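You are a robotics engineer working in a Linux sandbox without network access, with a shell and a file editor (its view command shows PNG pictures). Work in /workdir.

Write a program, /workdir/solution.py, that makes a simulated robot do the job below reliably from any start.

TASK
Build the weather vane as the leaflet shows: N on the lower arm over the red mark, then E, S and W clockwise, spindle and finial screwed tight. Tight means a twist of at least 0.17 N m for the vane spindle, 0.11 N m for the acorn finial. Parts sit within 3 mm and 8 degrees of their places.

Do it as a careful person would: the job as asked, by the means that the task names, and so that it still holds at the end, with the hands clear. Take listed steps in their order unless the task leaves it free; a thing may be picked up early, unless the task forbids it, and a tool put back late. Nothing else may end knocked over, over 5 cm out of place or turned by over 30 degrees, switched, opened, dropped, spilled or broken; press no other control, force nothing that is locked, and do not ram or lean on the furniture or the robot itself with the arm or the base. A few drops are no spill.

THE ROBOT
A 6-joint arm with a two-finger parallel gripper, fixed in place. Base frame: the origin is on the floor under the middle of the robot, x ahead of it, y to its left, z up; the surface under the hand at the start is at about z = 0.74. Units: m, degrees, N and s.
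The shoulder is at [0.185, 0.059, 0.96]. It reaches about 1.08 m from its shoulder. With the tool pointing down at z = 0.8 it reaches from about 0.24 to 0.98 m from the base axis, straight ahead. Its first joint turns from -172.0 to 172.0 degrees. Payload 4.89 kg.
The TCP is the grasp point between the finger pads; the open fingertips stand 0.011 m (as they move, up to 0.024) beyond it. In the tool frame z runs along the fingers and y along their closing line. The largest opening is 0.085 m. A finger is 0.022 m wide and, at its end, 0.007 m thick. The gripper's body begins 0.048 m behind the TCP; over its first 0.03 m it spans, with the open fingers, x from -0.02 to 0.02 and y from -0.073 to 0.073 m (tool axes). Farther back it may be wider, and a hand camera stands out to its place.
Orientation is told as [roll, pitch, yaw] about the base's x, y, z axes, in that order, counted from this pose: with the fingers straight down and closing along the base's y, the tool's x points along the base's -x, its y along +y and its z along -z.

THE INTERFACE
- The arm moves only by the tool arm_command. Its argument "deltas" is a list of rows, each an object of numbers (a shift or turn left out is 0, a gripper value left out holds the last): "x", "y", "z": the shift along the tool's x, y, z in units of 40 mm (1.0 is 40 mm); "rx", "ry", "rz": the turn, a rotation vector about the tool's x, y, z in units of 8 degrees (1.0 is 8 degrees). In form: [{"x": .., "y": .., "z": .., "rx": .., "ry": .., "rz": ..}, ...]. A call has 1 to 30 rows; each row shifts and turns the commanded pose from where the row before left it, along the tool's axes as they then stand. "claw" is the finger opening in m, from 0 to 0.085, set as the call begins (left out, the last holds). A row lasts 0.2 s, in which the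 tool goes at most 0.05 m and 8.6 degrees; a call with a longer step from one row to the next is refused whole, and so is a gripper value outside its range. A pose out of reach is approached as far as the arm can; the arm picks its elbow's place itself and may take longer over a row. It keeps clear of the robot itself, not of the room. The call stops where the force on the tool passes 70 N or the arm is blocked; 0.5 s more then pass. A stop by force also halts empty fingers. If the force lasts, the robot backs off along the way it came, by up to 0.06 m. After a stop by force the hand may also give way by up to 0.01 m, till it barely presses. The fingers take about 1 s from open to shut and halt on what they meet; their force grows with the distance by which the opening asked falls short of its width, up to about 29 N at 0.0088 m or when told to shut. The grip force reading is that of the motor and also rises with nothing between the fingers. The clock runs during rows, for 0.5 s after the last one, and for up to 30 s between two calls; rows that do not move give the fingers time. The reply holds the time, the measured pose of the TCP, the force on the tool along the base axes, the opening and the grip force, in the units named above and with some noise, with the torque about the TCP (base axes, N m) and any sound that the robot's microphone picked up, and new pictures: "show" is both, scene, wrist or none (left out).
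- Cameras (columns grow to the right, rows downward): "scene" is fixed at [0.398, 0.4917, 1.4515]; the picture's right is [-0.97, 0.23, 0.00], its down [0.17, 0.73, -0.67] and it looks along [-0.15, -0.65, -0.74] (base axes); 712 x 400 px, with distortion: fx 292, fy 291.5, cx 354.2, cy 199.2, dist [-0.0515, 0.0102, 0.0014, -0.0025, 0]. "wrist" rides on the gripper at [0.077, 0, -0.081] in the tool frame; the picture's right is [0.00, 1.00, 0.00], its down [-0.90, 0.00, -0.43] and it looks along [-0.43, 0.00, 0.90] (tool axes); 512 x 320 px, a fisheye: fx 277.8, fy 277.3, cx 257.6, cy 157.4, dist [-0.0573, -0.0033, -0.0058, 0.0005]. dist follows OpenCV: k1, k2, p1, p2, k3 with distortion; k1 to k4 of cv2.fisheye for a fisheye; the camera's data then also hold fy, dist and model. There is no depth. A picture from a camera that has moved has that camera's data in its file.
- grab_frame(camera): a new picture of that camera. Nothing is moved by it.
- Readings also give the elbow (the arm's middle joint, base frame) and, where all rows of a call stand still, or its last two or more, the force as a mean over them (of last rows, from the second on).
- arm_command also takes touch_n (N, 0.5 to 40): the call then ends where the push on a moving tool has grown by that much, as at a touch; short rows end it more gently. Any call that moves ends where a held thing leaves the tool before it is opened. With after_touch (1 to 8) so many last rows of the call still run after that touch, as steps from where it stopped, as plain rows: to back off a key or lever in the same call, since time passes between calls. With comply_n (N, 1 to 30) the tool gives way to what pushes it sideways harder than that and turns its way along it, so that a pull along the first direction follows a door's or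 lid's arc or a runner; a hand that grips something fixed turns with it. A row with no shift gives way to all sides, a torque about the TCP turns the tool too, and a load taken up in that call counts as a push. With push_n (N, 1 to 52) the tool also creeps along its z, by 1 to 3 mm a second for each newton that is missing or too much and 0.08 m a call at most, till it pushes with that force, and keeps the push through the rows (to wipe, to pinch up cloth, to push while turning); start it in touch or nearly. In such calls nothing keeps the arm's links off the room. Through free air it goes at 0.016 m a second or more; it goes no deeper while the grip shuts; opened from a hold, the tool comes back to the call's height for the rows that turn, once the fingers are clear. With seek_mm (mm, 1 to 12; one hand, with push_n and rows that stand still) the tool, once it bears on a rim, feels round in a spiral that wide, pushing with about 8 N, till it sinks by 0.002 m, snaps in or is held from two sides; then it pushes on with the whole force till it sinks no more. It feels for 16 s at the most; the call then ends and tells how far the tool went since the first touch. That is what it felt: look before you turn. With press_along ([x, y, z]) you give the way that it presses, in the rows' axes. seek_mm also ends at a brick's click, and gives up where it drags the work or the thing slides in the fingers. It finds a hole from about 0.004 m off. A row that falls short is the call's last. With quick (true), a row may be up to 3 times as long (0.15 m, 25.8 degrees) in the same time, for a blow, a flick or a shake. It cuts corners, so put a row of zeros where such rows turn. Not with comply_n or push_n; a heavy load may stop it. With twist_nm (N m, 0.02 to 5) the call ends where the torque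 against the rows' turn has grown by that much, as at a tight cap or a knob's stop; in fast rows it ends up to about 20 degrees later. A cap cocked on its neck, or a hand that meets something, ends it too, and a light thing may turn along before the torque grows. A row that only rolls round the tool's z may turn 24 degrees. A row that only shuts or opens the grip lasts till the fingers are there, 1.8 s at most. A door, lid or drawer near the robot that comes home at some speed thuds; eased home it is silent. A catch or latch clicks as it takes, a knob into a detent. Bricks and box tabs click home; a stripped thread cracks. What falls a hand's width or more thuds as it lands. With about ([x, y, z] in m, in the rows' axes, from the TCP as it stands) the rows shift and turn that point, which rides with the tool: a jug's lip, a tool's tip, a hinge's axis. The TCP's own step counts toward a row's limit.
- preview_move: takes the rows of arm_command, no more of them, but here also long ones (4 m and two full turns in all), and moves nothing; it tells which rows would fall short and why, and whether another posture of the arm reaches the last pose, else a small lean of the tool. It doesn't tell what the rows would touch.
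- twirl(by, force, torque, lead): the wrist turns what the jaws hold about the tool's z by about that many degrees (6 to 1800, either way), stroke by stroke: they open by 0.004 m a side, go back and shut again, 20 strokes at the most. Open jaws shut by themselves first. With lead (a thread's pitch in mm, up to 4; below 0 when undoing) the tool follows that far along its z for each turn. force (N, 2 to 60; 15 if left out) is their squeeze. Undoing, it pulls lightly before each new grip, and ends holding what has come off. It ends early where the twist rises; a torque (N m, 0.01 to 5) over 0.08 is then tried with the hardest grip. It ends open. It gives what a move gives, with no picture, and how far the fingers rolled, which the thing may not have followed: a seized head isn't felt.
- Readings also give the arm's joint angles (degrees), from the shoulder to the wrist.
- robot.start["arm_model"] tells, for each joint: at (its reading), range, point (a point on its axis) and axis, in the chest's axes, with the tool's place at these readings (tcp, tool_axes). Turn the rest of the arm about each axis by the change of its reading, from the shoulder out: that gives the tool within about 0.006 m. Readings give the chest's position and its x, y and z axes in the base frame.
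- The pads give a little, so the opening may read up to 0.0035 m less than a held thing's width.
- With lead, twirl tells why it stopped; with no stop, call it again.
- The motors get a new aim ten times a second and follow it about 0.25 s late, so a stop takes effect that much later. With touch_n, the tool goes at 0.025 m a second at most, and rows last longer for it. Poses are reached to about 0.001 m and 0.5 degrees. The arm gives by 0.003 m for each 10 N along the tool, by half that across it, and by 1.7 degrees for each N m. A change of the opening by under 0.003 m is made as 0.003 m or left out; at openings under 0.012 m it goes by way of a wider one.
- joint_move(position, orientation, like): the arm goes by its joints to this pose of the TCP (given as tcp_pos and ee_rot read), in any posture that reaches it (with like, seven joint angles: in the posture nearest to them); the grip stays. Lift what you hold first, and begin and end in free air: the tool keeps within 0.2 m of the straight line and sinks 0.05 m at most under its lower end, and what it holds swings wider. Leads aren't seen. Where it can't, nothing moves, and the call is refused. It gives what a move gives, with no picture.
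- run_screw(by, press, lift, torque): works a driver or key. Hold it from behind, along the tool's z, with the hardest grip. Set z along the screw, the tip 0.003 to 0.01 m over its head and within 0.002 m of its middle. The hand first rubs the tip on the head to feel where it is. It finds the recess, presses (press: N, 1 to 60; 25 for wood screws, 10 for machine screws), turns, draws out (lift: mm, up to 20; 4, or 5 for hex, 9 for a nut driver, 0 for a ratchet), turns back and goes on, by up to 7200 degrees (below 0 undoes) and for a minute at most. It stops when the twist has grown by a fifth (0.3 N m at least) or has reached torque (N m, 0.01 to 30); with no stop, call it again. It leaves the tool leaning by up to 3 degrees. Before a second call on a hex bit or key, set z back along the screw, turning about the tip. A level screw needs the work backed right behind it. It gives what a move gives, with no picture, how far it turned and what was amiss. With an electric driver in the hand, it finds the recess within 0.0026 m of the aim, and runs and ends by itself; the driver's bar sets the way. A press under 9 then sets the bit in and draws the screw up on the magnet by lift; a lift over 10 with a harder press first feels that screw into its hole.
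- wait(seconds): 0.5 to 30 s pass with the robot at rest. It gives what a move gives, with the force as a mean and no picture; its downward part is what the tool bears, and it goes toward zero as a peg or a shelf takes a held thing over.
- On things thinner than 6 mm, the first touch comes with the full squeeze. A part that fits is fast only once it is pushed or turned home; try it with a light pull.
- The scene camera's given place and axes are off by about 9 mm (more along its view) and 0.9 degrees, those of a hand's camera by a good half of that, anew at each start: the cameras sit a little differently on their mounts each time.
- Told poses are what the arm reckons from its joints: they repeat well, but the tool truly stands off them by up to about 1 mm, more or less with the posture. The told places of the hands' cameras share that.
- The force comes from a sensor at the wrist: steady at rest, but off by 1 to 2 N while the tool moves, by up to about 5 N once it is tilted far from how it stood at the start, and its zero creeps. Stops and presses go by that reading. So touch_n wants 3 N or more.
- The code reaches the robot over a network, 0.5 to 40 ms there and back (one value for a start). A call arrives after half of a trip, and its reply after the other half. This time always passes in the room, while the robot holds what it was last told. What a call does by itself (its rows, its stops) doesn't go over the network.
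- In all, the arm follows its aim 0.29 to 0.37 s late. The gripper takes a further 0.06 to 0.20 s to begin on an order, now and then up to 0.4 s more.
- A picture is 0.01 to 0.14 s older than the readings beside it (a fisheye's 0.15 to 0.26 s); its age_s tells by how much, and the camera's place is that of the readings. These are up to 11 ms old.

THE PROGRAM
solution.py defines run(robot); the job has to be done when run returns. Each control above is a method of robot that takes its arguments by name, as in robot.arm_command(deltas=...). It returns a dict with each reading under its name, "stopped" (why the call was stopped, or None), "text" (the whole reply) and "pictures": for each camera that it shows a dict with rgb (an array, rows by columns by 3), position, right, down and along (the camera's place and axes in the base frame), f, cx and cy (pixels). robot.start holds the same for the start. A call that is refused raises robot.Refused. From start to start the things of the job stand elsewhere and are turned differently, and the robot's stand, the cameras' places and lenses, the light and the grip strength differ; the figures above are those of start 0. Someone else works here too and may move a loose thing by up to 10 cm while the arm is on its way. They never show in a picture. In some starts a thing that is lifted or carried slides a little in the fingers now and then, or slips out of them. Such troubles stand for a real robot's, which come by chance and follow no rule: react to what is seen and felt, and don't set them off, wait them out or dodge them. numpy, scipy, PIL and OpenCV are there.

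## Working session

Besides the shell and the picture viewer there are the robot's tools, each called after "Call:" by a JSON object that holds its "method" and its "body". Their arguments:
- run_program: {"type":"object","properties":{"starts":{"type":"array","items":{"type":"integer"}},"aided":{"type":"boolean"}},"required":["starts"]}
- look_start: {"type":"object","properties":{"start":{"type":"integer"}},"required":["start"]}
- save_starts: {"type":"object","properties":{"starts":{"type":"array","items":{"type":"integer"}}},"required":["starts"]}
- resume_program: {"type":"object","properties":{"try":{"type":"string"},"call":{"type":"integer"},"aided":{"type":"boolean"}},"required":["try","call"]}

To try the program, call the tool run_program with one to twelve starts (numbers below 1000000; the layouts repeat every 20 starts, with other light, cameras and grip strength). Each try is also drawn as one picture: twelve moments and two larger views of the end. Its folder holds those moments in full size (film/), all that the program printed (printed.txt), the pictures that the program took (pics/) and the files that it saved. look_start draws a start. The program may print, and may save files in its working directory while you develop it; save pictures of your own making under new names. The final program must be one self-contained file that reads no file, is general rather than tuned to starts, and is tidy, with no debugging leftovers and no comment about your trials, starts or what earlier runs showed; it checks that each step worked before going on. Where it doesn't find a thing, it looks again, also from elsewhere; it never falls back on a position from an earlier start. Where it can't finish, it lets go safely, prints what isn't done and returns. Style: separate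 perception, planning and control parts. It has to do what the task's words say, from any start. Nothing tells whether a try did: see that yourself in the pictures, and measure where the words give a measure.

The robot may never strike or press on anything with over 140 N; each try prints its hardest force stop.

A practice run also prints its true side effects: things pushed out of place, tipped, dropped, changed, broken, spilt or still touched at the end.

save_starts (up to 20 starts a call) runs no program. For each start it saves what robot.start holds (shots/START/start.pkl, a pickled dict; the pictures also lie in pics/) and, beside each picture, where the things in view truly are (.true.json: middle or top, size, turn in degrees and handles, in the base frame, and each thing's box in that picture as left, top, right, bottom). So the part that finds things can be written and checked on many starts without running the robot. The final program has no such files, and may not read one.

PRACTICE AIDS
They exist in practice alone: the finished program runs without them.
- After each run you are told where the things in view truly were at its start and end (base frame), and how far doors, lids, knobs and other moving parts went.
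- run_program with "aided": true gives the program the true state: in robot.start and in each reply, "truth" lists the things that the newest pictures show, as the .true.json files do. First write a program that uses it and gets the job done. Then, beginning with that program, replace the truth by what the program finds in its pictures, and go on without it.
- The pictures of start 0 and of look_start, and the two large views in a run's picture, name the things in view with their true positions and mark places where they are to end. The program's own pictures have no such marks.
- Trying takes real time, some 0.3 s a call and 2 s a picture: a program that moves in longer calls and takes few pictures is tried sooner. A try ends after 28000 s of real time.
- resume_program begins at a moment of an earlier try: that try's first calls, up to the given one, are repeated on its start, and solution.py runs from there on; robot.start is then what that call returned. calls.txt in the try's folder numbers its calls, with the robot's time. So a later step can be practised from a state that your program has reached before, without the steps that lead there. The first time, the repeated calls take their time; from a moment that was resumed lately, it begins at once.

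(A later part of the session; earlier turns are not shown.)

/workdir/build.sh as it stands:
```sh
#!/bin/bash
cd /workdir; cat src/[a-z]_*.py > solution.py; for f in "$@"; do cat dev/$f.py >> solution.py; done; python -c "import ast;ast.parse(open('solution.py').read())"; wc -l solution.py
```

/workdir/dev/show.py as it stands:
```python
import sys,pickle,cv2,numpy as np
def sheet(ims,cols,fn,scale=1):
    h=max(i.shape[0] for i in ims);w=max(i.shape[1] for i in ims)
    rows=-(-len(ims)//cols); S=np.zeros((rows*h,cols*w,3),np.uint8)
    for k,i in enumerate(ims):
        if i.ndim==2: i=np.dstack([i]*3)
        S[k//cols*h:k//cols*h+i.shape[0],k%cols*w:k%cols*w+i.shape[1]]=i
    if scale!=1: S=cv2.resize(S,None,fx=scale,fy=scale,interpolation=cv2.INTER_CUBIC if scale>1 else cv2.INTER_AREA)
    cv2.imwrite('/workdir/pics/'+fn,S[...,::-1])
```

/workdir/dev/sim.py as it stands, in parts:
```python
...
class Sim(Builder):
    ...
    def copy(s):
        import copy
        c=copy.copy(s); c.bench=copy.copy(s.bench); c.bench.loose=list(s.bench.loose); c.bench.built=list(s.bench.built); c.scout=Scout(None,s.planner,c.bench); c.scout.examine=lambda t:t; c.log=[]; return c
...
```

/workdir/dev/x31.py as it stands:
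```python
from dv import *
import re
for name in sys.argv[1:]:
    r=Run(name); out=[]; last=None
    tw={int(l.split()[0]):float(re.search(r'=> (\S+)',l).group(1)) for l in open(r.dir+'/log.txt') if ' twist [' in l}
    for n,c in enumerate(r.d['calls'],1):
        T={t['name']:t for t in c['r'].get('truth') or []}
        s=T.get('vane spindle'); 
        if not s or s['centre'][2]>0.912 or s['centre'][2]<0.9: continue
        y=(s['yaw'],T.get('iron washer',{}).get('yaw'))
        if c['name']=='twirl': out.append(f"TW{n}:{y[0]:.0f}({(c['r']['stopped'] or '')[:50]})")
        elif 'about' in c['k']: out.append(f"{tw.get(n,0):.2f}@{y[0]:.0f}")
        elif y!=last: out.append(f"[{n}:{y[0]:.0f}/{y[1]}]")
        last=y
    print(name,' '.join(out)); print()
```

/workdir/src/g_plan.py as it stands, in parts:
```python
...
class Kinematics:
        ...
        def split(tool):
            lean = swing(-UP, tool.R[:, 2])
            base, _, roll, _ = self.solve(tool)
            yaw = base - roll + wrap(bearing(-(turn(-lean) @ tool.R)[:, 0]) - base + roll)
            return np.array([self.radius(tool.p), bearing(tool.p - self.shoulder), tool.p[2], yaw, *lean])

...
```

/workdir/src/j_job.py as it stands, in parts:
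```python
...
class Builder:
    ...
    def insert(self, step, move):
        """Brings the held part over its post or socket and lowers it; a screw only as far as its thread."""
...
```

Call:
{"method": "run_program", "body": {"starts": [114,115,116,117,118,119,120,121]}}

```text
start 114: the program ran to its end; ended at 1607 s after 599 calls; force stops 0; side effects: none; picture: runs/031_start114/film.png
truly, at the start (base frame, m): vane foot middle [0.459, -0.366, 0.803], turned 50.0 degrees; iron skirt middle [0.236, -0.586, 0.751], turned -126.0 degrees; large copper ball middle [0.289, -0.695, 0.761], turned -69.0 degrees; wide brass collar middle [0.585, -0.576, 0.748], turned -37.0 degrees; compass arm middle [0.756, -0.201, 0.75], turned 41.0 degrees; compass arm middle [0.8, -0.334, 0.762], turned -113.0 degrees; iron washer middle [0.453, -0.568, 0.744], turned 98.0 degrees; small copper ball middle [0.392, -0.516, 0.754], turned 69.0 degrees; small brass ring middle [0.324, -0.593, 0.744], turned -111.0 degrees; vane arrow middle [0.512, -0.582, 0.768], turned 44.0 degrees; east letter middle [0.706, -0.133, 0.78], turned -133.0 degrees; north letter middle [0.658, -0.184, 0.78], turned -133.0 degrees; west letter middle [0.61, -0.235, 0.78], turned -133.0 degrees; south letter middle [0.563, -0.287, 0.78], turned -133.0 degrees; vane spindle middle [0.166, -0.61, 0.794], turned -144.0 degrees; acorn finial middle [0.555, -0.426, 0.752], turned 116.0 degrees
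truly, at the end (base frame, m): vane foot middle [0.459, -0.366, 0.803], turned 50.0 degrees; iron skirt middle [0.459, -0.366, 0.763], turned -74.0 degrees; large copper ball middle [0.459, -0.366, 0.795], turned -46.0 degrees; wide brass collar middle [0.458, -0.366, 0.823], turned -26.0 degrees; compass arm middle [0.459, -0.366, 0.842], turned -130.0 degrees; compass arm middle [0.459, -0.366, 0.85], turned -40.0 degrees; iron washer middle [0.458, -0.366, 0.852], turned 115.0 degrees; small copper ball middle [0.458, -0.366, 0.9], turned 108.0 degrees; small brass ring middle [0.458, -0.366, 0.918], turned -92.0 degrees; vane arrow middle [0.472, -0.35, 0.95], turned 50.0 degrees; small brass ring middle [0.458, -0.366, 0.95], turned 59.0 degrees; east letter middle [0.539, -0.434, 0.876], turned 140.0 degrees; north letter middle [0.526, -0.286, 0.868], turned 48.0 degrees; west letter middle [0.378, -0.298, 0.876], turned 140.0 degrees; south letter middle [0.391, -0.446, 0.868], turned 50.0 degrees; vane spindle middle [0.459, -0.366, 0.909], turned -126.0 degrees
The wide brass collar: the wide brass collar left the fingers.
The compass arm: the compass arm left the fingers.
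The acorn finial: the acorn finial left the fingers.
The weather vane is built.

start 115: the program ran to its end; ended at 1822 s after 722 calls; force stops 0; side effects: none; picture: runs/031_start115/film.png
truly, at the start (base frame, m): vane foot middle [0.552, -0.276, 0.803], turned 90.0 degrees; iron skirt middle [0.322, -0.321, 0.751], turned -16.0 degrees; large copper ball middle [0.45, -0.088, 0.761], turned -164.0 degrees; wide brass collar middle [0.192, -0.37, 0.748], turned 77.0 degrees; compass arm middle [0.79, -0.116, 0.762], turned -152.0 degrees; compass arm middle [0.858, -0.147, 0.762], turned -136.0 degrees; iron washer middle [0.34, -0.223, 0.744], turned 110.0 degrees; small copper ball middle [0.31, -0.596, 0.754], turned 6.0 degrees; small brass ring middle [0.243, -0.388, 0.744], turned 146.0 degrees; vane arrow middle [0.437, -0.513, 0.78], turned 145.0 degrees; small brass ring middle [0.258, -0.473, 0.744], turned 74.0 degrees; east letter middle [0.732, 0.054, 0.78], turned -141.0 degrees; north letter middle [0.677, 0.01, 0.78], turned -141.0 degrees; west letter middle [0.623, -0.033, 0.78], turned -141.0 degrees; south letter middle [0.568, -0.077, 0.78], turned -141.0 degrees; vane spindle middle [0.21, -0.444, 0.794], turned -144.0 degrees
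truly, at the end (base frame, m): vane foot middle [0.552, -0.276, 0.803], turned 90.0 degrees; iron skirt middle [0.552, -0.275, 0.763], turned 9.0 degrees; large copper ball middle [0.552, -0.275, 0.795], turned -172.0 degrees; compass arm middle [0.552, -0.275, 0.842], turned 89.0 degrees; compass arm middle [0.552, -0.276, 0.85], turned 180.0 degrees; iron washer middle [0.552, -0.275, 0.852], turned -24.0 degrees; small copper ball middle [0.552, -0.276, 0.9], turned 26.0 degrees; small brass ring middle [0.552, -0.276, 0.918], turned -176.0 degrees; vane arrow middle [0.552, -0.255, 0.95], turned 89.0 degrees; small brass ring middle [0.551, -0.276, 0.95], turned 101.0 degrees; east letter middle [0.657, -0.276, 0.876], turned 179.0 degrees; north letter middle [0.553, -0.171, 0.868], turned 90.0 degrees; west letter middle [0.447, -0.275, 0.876], turned -180.0 degrees; south letter middle [0.551, -0.381, 0.868], turned 90.0 degrees; vane spindle middle [0.552, -0.276, 0.909], turned -128.0 degrees; acorn finial middle [0.552, -0.276, 0.975], turned 140.0 degrees
The iron washer: the fingers shut to 0 mm, not to 31 mm.
The letter E: the letter E left the fingers.
The letter E: the letter E left the fingers.
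The letter E: the letter E caught on something.
The acorn finial: the acorn finial left the fingers.
The weather vane is built.

start 116: the program ran to its end; ended at 1692 s after 580 calls; force stops 0; side effects: none; picture: runs/031_start116/film.png
truly, at the start (base frame, m): vane foot middle [0.412, -0.352, 0.803], turned -134.0 degrees; iron skirt middle [0.625, -0.379, 0.751], turned -19.0 degrees; large copper ball middle [0.189, -0.445, 0.761], turned -109.0 degrees; wide brass collar middle [0.247, -0.382, 0.748], turned -147.0 degrees; compass arm middle [0.498, -0.237, 0.75], turned -47.0 degrees; compass arm middle [0.924, -0.133, 0.759], turned 42.0 degrees; iron washer middle [0.412, -0.187, 0.744], turned 119.0 degrees; small copper ball middle [0.337, -0.269, 0.754], turned -153.0 degrees; small brass ring middle [0.548, -0.469, 0.744], turned 132.0 degrees; vane arrow middle [0.461, -0.683, 0.768], turned -45.0 degrees; small brass ring middle [0.427, -0.532, 0.744], turned 132.0 degrees; east letter middle [0.667, -0.021, 0.78], turned -114.0 degrees; north letter middle [0.639, -0.086, 0.78], turned -114.0 degrees; west letter middle [0.611, -0.15, 0.78], turned -114.0 degrees; south letter middle [0.583, -0.214, 0.78], turned -114.0 degrees; vane spindle middle [0.348, -0.66, 0.794], turned -97.0 degrees
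truly, at the end (base frame, m): vane foot middle [0.412, -0.352, 0.803], turned -134.0 degrees; iron skirt middle [0.411, -0.352, 0.763], turned -35.0 degrees; large copper ball middle [0.412, -0.352, 0.795], turned -80.0 degrees; wide brass collar middle [0.411, -0.351, 0.823], turned -129.0 degrees; compass arm middle [0.412, -0.351, 0.842], turned -134.0 degrees; compass arm middle [0.411, -0.352, 0.85], turned -45.0 degrees; iron washer middle [0.411, -0.352, 0.852], turned 103.0 degrees; small copper ball middle [0.411, -0.351, 0.9], turned -168.0 degrees; small brass ring middle [0.411, -0.351, 0.95], turned 72.0 degrees; vane arrow middle [0.396, -0.366, 0.95], turned -136.0 degrees; east letter middle [0.336, -0.278, 0.876], turned -44.0 degrees; north letter middle [0.338, -0.426, 0.868], turned -134.0 degrees; west letter middle [0.486, -0.425, 0.876], turned -44.0 degrees; south letter middle [0.485, -0.277, 0.868], turned -134.0 degrees; vane spindle middle [0.412, -0.352, 0.909], turned -94.0 degrees; acorn finial middle [0.412, -0.352, 0.975], turned 178.0 degrees
The weather vane is built.

start 117: the program ran to its end; ended at 1610 s after 665 calls; force stops 0; side effects: none; picture: runs/031_start117/film.png
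truly, at the start (base frame, m): vane foot middle [0.411, -0.413, 0.803], turned -136.0 degrees; iron skirt middle [0.15, -0.659, 0.751], turned -46.0 degrees; large copper ball middle [0.259, -0.565, 0.761], turned -84.0 degrees; wide brass collar middle [0.336, -0.534, 0.748], turned -122.0 degrees; compass arm middle [0.64, -0.132, 0.75], turned -136.0 degrees; compass arm middle [0.801, -0.371, 0.762], turned -129.0 degrees; iron washer middle [0.51, -0.483, 0.744], turned 39.0 degrees; small copper ball middle [0.59, -0.521, 0.754], turned -10.0 degrees; small brass ring middle [0.294, -0.656, 0.744], turned 133.0 degrees; vane arrow middle [0.359, -0.728, 0.78], turned -150.0 degrees; small brass ring middle [0.461, -0.509, 0.744], turned 63.0 degrees; east letter middle [0.747, -0.173, 0.78], turned -134.0 degrees; north letter middle [0.698, -0.224, 0.78], turned -134.0 degrees; west letter middle [0.65, -0.274, 0.78], turned -134.0 degrees; south letter middle [0.602, -0.325, 0.78], turned -134.0 degrees; vane spindle middle [0.213, -0.71, 0.794], turned -168.0 degrees
truly, at the end (base frame, m): vane foot middle [0.413, -0.414, 0.803], turned -136.0 degrees; iron skirt middle [0.412, -0.414, 0.763], turned -18.0 degrees; large copper ball middle [0.413, -0.414, 0.795], turned -52.0 degrees; compass arm middle [0.413, -0.414, 0.842], turned 45.0 degrees; compass arm middle [0.413, -0.414, 0.85], turned 134.0 degrees; iron washer middle [0.413, -0.413, 0.852], turned 21.0 degrees; small copper ball middle [0.413, -0.414, 0.9], turned -10.0 degrees; small brass ring middle [0.413, -0.414, 0.95], turned 103.0 degrees; vane arrow middle [0.398, -0.428, 0.95], turned -137.0 degrees; small brass ring middle [0.413, -0.414, 0.918], turned 46.0 degrees; east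 letter middle [0.34, -0.339, 0.876], turned -46.0 degrees; north letter middle [0.339, -0.488, 0.868], turned -135.0 degrees; west letter middle [0.486, -0.489, 0.876], turned -45.0 degrees; south letter middle [0.487, -0.34, 0.868], turned -136.0 degrees; vane spindle middle [0.413, -0.414, 0.909], turned -158.0 degrees; acorn finial middle [0.413, -0.414, 0.975], turned -95.0 degrees
The weather vane is built.

start 118: the program ran to its end; ended at 1605 s after 552 calls; force stops 0; side effects: none; picture: runs/031_start118/film.png
truly, at the start (base frame, m): vane foot middle [0.439, -0.398, 0.803], turned -31.0 degrees; iron skirt middle [0.351, -0.296, 0.751], turned -163.0 degrees; large copper ball middle [0.236, -0.694, 0.761], turned 117.0 degrees; wide brass collar middle [0.171, -0.534, 0.748], turned 98.0 degrees; compass arm middle [0.67, -0.235, 0.75], turned -143.0 degrees; compass arm middle [0.681, -0.352, 0.76], turned 37.0 degrees; iron washer middle [0.513, -0.543, 0.744], turned -87.0 degrees; small copper ball middle [0.524, -0.706, 0.754], turned 81.0 degrees; small brass ring middle [0.289, -0.382, 0.744], turned 0.0 degrees; vane arrow middle [0.326, -0.534, 0.768], turned 132.0 degrees; small brass ring middle [0.116, -0.572, 0.744], turned 113.0 degrees; east letter middle [0.575, -0.062, 0.78], turned -135.0 degrees; north letter middle [0.525, -0.111, 0.78], turned -135.0 degrees; west letter middle [0.475, -0.16, 0.78], turned -135.0 degrees; south letter middle [0.425, -0.21, 0.78], turned -135.0 degrees; vane spindle middle [0.253, -0.622, 0.794], turned -124.0 degrees
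truly, at the end (base frame, m): vane foot middle [0.466, -0.339, 0.803], turned -31.0 degrees; iron skirt middle [0.465, -0.339, 0.763], turned -149.0 degrees; large copper ball middle [0.465, -0.339, 0.795], turned 145.0 degrees; compass arm middle [0.466, -0.339, 0.85], turned 59.0 degrees; compass arm middle [0.466, -0.339, 0.842], turned -31.0 degrees; iron washer middle [0.466, -0.339, 0.852], turned -90.0 degrees; small copper ball middle [0.466, -0.34, 0.9], turned 125.0 degrees; small brass ring middle [0.466, -0.34, 0.918], turned 13.0 degrees; vane arrow middle [0.484, -0.351, 0.95], turned -32.0 degrees; small brass ring middle [0.465, -0.339, 0.95], turned 155.0 degrees; east letter middle [0.411, -0.429, 0.876], turned 58.0 degrees; north letter middle [0.556, -0.393, 0.868], turned -31.0 degrees; west letter middle [0.52, -0.25, 0.876], turned 59.0 degrees; south letter middle [0.376, -0.285, 0.868], turned -31.0 degrees; vane spindle middle [0.466, -0.339, 0.909], turned -115.0 degrees; acorn finial middle [0.466, -0.339, 0.975], turned -149.0 degrees
The weather vane is built.

start 119: the program ran to its end; ended at 1703 s after 598 calls; force stops 0; side effects: none; picture: runs/031_start119/film.png
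truly, at the start (base frame, m): vane foot middle [0.349, -0.337, 0.803], turned 136.0 degrees; iron skirt middle [0.288, -0.468, 0.751], turned 48.0 degrees; large copper ball middle [0.506, -0.392, 0.761], turned -180.0 degrees; wide brass collar middle [0.42, -0.538, 0.748], turned -141.0 degrees; compass arm middle [0.491, -0.077, 0.75], turned 49.0 degrees; compass arm middle [0.839, -0.219, 0.75], turned -134.0 degrees; iron washer middle [0.191, -0.524, 0.744], turned 71.0 degrees; small copper ball middle [0.152, -0.456, 0.754], turned -38.0 degrees; small brass ring middle [0.374, -0.737, 0.744], turned 92.0 degrees; vane arrow middle [0.28, -0.713, 0.768], turned 137.0 degrees; small brass ring middle [0.221, -0.744, 0.744], turned -87.0 degrees; east letter middle [0.644, -0.038, 0.78], turned -115.0 degrees; north letter middle [0.614, -0.102, 0.78], turned -115.0 degrees; west letter middle [0.584, -0.165, 0.78], turned -115.0 degrees; south letter middle [0.555, -0.229, 0.78], turned -115.0 degrees; vane spindle middle [0.123, -0.53, 0.794], turned -122.0 degrees
truly, at the end (base frame, m): vane foot middle [0.344, -0.33, 0.803], turned 136.0 degrees; iron skirt middle [0.344, -0.329, 0.763], turned 55.0 degrees; large copper ball middle [0.344, -0.33, 0.795], turned 162.0 degrees; compass arm middle [0.344, -0.33, 0.842], turned -44.0 degrees; compass arm middle [0.344, -0.33, 0.85], turned 46.0 degrees; iron washer middle [0.344, -0.329, 0.852], turned 118.0 degrees; small copper ball middle [0.344, -0.33, 0.9], turned -22.0 degrees; small brass ring middle [0.345, -0.33, 0.918], turned 120.0 degrees; vane arrow middle [0.33, -0.315, 0.95], turned 134.0 degrees; small brass ring middle [0.344, -0.33, 0.95], turned -74.0 degrees; east letter middle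 [0.417, -0.253, 0.876], turned -134.0 degrees; north letter middle [0.268, -0.257, 0.868], turned 137.0 degrees; west letter middle [0.272, -0.406, 0.876], turned -135.0 degrees; south letter middle [0.42, -0.403, 0.868], turned 136.0 degrees; vane spindle middle [0.344, -0.33, 0.909], turned -122.0 degrees; acorn finial middle [0.344, -0.33, 0.975], turned 180.0 degrees
The weather vane is built.

start 120: the program ran to its end; ended at 1708 s after 635 calls; force stops 0; side effects: none; picture: runs/031_start120/film.png
truly, at the start (base frame, m): vane foot middle [0.476, -0.251, 0.803], turned -139.0 degrees; iron skirt middle [0.248, -0.339, 0.751], turned 15.0 degrees; large copper ball middle [0.328, -0.498, 0.761], turned -116.0 degrees; wide brass collar middle [0.387, -0.383, 0.748], turned 176.0 degrees; compass arm middle [0.728, -0.095, 0.762], turned -147.0 degrees; compass arm middle [0.615, -0.332, 0.75], turned 33.0 degrees; iron washer middle [0.191, -0.686, 0.744], turned 26.0 degrees; small copper ball middle [0.373, -0.171, 0.754], turned -55.0 degrees; small brass ring middle [0.279, -0.234, 0.744], turned -28.0 degrees; vane arrow middle [0.179, -0.707, 0.776], turned -116.0 degrees; small brass ring middle [0.526, -0.349, 0.744], turned -125.0 degrees; east letter middle [0.696, 0.044, 0.78], turned -126.0 degrees; north letter middle [0.655, -0.013, 0.78], turned -126.0 degrees; west letter middle [0.614, -0.069, 0.78], turned -126.0 degrees; south letter middle [0.573, -0.126, 0.78], turned -126.0 degrees; vane spindle middle [0.149, -0.561, 0.794], turned -156.0 degrees
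truly, at the end (base frame, m): vane foot middle [0.476, -0.251, 0.803], turned -139.0 degrees; iron skirt middle [0.477, -0.251, 0.763], turned 43.0 degrees; large copper ball middle [0.477, -0.251, 0.795], turned -83.0 degrees; compass arm middle [0.476, -0.251, 0.85], turned 131.0 degrees; compass arm middle [0.477, -0.251, 0.842], turned 41.0 degrees; iron washer middle [0.476, -0.25, 0.852], turned 165.0 degrees; small copper ball middle [0.476, -0.251, 0.9], turned -77.0 degrees; small brass ring middle [0.476, -0.251, 0.95], turned 71.0 degrees; vane arrow middle [0.46, -0.265, 0.95], turned -139.0 degrees; east letter middle [0.408, -0.171, 0.876], turned -49.0 degrees; north letter middle [0.398, -0.319, 0.868], turned -139.0 degrees; west letter middle [0.545, -0.33, 0.876], turned -49.0 degrees; south letter middle [0.556, -0.182, 0.868], turned -139.0 degrees; vane spindle middle [0.476, -0.251, 0.909], turned -119.0 degrees; acorn finial middle [0.476, -0.251, 0.975], turned -125.0 degrees
The iron washer: the iron washer left the fingers.
The weather vane is built.

start 121: the program ran to its end; ended at 1442 s after 518 calls; force stops 0; side effects: none; picture: runs/031_start121/film.png
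truly, at the start (base frame, m): vane foot middle [0.632, -0.376, 0.803], turned 86.0 degrees; iron skirt middle [0.462, -0.219, 0.751], turned 154.0 degrees; large copper ball middle [0.399, -0.431, 0.761], turned -54.0 degrees; wide brass collar middle [0.464, -0.402, 0.748], turned -119.0 degrees; compass arm middle [0.77, -0.145, 0.75], turned 56.0 degrees; compass arm middle [0.894, -0.224, 0.761], turned -125.0 degrees; iron washer middle [0.331, -0.401, 0.744], turned -145.0 degrees; small copper ball middle [0.261, -0.536, 0.754], turned -14.0 degrees; small brass ring middle [0.469, -0.468, 0.744], turned -16.0 degrees; vane arrow middle [0.377, -0.668, 0.771], turned 30.0 degrees; small brass ring middle [0.202, -0.578, 0.744], turned 52.0 degrees; east letter middle [0.737, -0.06, 0.78], turned -145.0 degrees; north letter middle [0.679, -0.099, 0.78], turned -145.0 degrees; west letter middle [0.621, -0.139, 0.78], turned -145.0 degrees; south letter middle [0.564, -0.179, 0.78], turned -145.0 degrees; vane spindle middle [0.225, -0.482, 0.794], turned -123.0 degrees
truly, at the end (base frame, m): vane foot middle [0.632, -0.376, 0.803], turned 86.0 degrees; iron skirt middle [0.633, -0.376, 0.763], turned 150.0 degrees; large copper ball middle [0.633, -0.376, 0.795], turned -41.0 degrees; wide brass collar middle [0.633, -0.376, 0.823], turned -109.0 degrees; compass arm middle [0.633, -0.376, 0.842], turned -95.0 degrees; compass arm middle [0.632, -0.376, 0.85], turned 175.0 degrees; iron washer middle [0.633, -0.375, 0.852], turned -118.0 degrees; small copper ball middle [0.633, -0.376, 0.9], turned 29.0 degrees; small brass ring middle [0.633, -0.376, 0.918], turned -7.0 degrees; vane arrow middle [0.634, -0.355, 0.95], turned 87.0 degrees; small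 brass ring middle [0.632, -0.376, 0.95], turned 76.0 degrees; east letter middle [0.737, -0.384, 0.876], turned 176.0 degrees; north letter middle [0.641, -0.271, 0.868], turned 86.0 degrees; west letter middle [0.528, -0.368, 0.876], turned 176.0 degrees; south letter middle [0.624, -0.481, 0.868], turned 86.0 degrees; vane spindle middle [0.632, -0.376, 0.909], turned -105.0 degrees
The weather vane is built.
```

```bash
cd /workdir; ls runs/031_start114 runs/031_start114/film; cat > dev/ends.py <<'EOF'
import sys,glob,cv2,numpy as np
sys.path.insert(0,'/workdir/dev')
from show import sheet
ims=[]
for d in sorted(glob.glob(f'/workdir/runs/{sys.argv[1]}*')):
    f=sorted(glob.glob(d+'/pics/*_wrist.png'),key=lambda f:int(f.split('/')[-1].split('_')[0]))
    for g in (f[-2],f[-1]):
        im=cv2.imread(g)[...,::-1]; im=np.uint8(255*(im/255)**0.75)[:,40:472].copy(); cv2.putText(im,d.split('/')[-1],(4,16),0,0.55,(255,255,0),1); ims.append(im)
sheet(ims,4,'a.png')
EOF
python3 dev/ends.py 031
```

```text
runs/031_start114:
calls.txt
film
film.png
pics
printed.txt
solution.py

runs/031_start114/film:
00_0s.png
01_38s.png
02_91s.png
03_171s.png
04_241s.png
05_335s.png
06_522s.png
07_781s.png
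08_963s.png
09_1127s.png
10_1390s.png
11_1607s.png
```

View /workdir/pics/a.png

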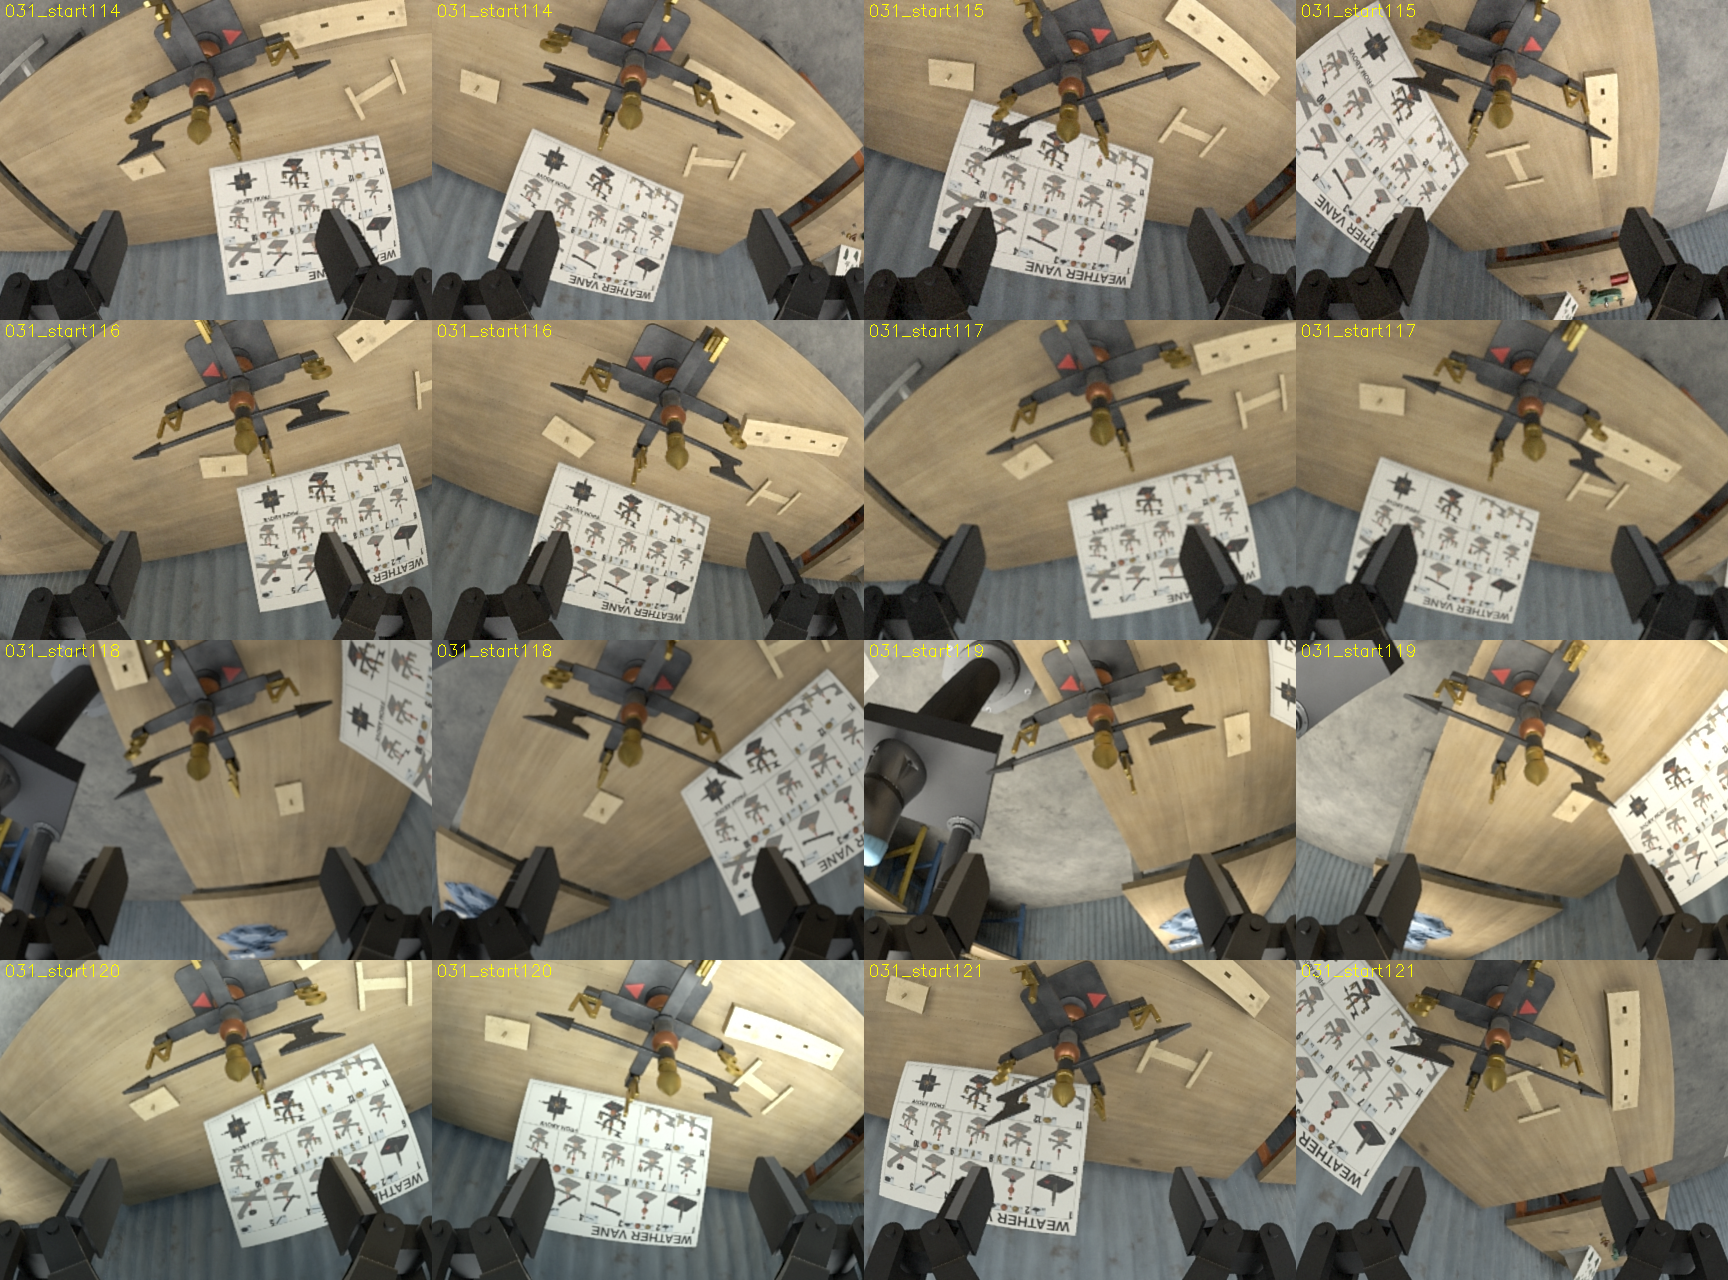

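View /workdir/runs/031_start118/film.png

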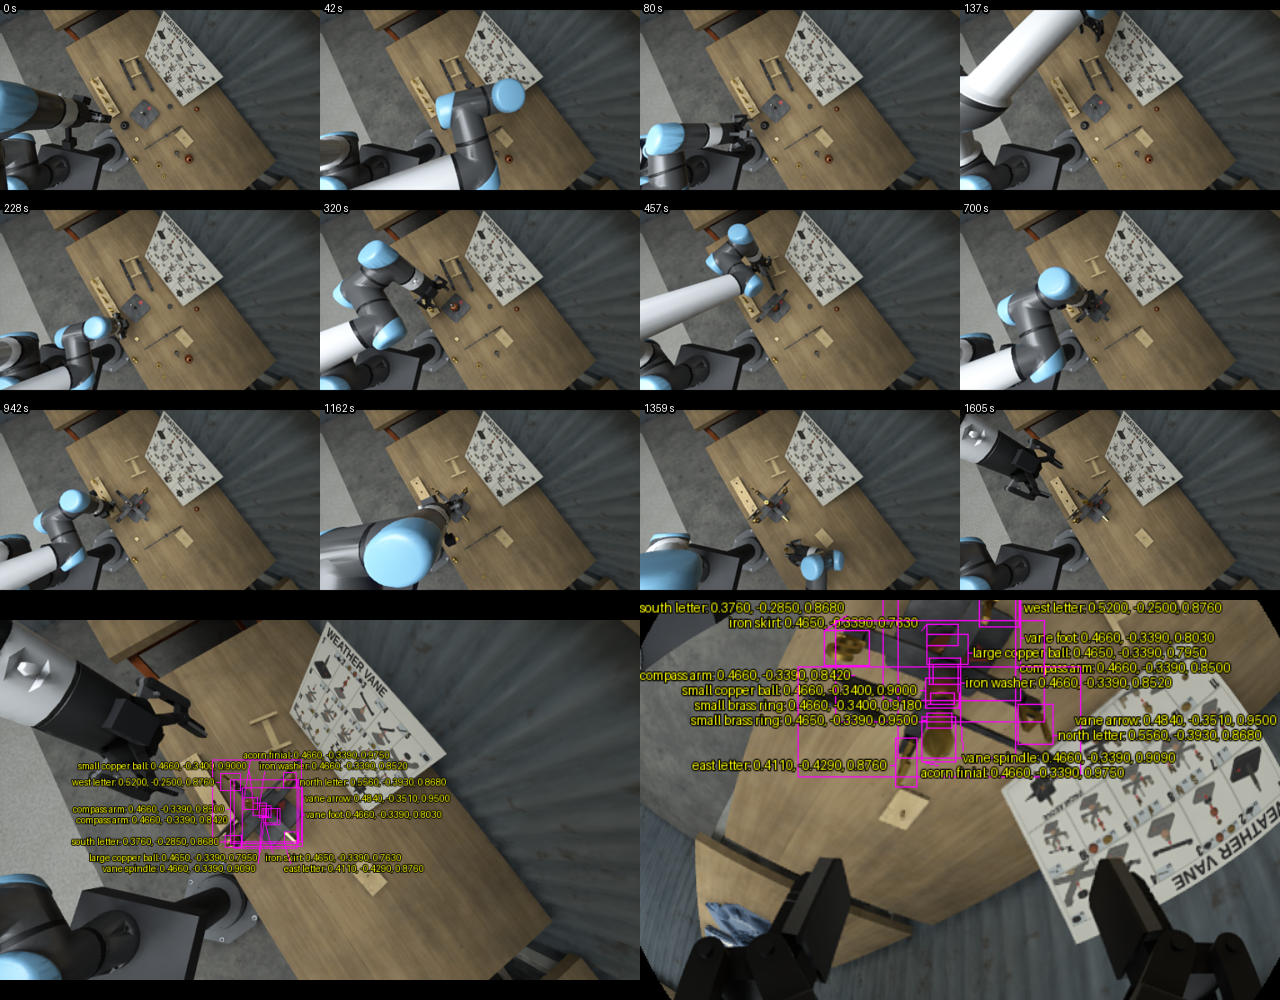

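```bash
cd /workdir; grep -n "twirl" -A1 runs/031_start114/calls.txt | cut -c1-260 | head -30; grep -n "about" runs/031_start114/calls.txt | cut -c1-260 | head -3; tail -3 runs/031_start114/calls.txt | cut -c1-300
```

```text
298:298 716.4 s twirl
299:299 780.6 s twirl
300:300 818.6 s twirl
301-301 819.9 s arm_command
--
578:578 1465.7 s twirl
579:579 1531.1 s twirl
580:580 1570.2 s twirl
581-581 1571.2 s arm_command
597 1604.6 s arm_command
598 1605.5 s arm_command
599 1606.5 s arm_command
```

```bash
cd /workdir/dev; export OMP_NUM_THREADS=1; python3 x31.py $(ls ../runs | grep ^030) | cut -c1-900
```

```text
030_start66 TW274:-101() TW275:-103(it turns too hard, or the strokes slip, at about 0) 0.05@-106 0.16@-110 0.15@-113 0.21@-114 0.13@-115 0.23@-115 0.29@-119 0.30@-121 [307:-120/81.0] TW550:-120() TW551:-120() TW552:-120(the twist at the wrist rose to the torque asked fo)

030_start67 TW239:-107() TW240:-109() TW241:-110() 0.20@-114 0.18@-115 0.15@-116 0.21@-118 0.21@-119 0.32@-123 0.33@-127 0.37@-130 0.34@-132 0.31@-134 0.22@-134 0.25@-134 [281:-133/98.0] TW525:-133() TW526:-133() TW527:-133(the twist at the wrist rose to the torque asked fo)

030_start68 TW294:-97() TW295:-99(it turns too hard, or the strokes slip, at about 0) -0.05@-103 0.06@-107 0.02@-111 0.09@-116 0.03@-118 0.17@-119 0.01@-119 0.18@-119 0.19@-122 0.15@-122 0.22@-124 0.00@-124 [379:-123/-76.0] TW626:-123() TW627:-123() TW628:-128(the twist at the wrist rose to the torque asked fo)

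030_start69 TW257:-108() TW258:-106(it turns too hard, or the strokes slip, at about 0) 0.11@-109 0.13@-114 0.18@-118 0.25@-122 0.28@-124 0.26@-126 [365:-125/-171.0] TW527:-125() TW528:-125() TW529:-133(the twist at the wrist rose to the torque asked fo)

030_start70 TW242:-108() TW243:-109(it turns too hard, or the strokes slip, at about 0) 0.01@-113 0.07@-117 0.12@-121 0.10@-123 0.12@-125 0.08@-126 0.10@-126 0.21@-128 0.32@-132 [275:-131/149.0] TW521:-131() TW522:-131() TW523:-137(the twist at the wrist rose to the torque asked fo)

030_start71 TW277:-123() TW278:-119(it turns too hard, or the strokes slip, at about 0) -0.05@-123 -0.02@-127 0.06@-132 0.10@-135 0.15@-139 0.14@-140 0.07@-140 0.11@-140 0.02@-140 0.10@-140 0.20@-141 0.23@-144 [313:-144/95.0] [363:-143/95.0] [434:-144/94.0] [470:-143/95.0] TW605:-143() TW606:-143() TW607:-145(the twist at the wrist rose to the torque asked fo)

030_start72 TW216:-100() TW217:-102() TW218:-104() 0.00@-108 0.03@-112 0.05@-113 0.00@-113 0.09@-113 0.12@-115 0.19@-119 0.13@-122 0.21@-123 0.23@-124 0.08@-124 0.26@-124 [253:-124/180.0] [263:-124/-180.0] [277:-123/-179.0] [328:-122/-178.0] [386:-123/-180.0] [403:-122/-179.0] TW568:-122() TW569:-122() TW570:-124(the twist at the wrist rose to the torque asked fo)

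030_start73 TW269:-59() TW270:-60() TW271:-61() -0.11@-65 -0.06@-67 -0.00@-69 0.07@-72 0.08@-76 0.10@-78 0.18@-80 0.11@-81 0.23@-82 [304:-81/69.0] [320:-80/70.0] [445:-79/71.0] [460:-80/70.0] TW613:-80() TW614:-80() TW615:-86(the twist at the wrist rose to the torque asked fo)
```

```bash
cd /workdir && ./build.sh hooks inject
```

```text
2390 solution.py
```

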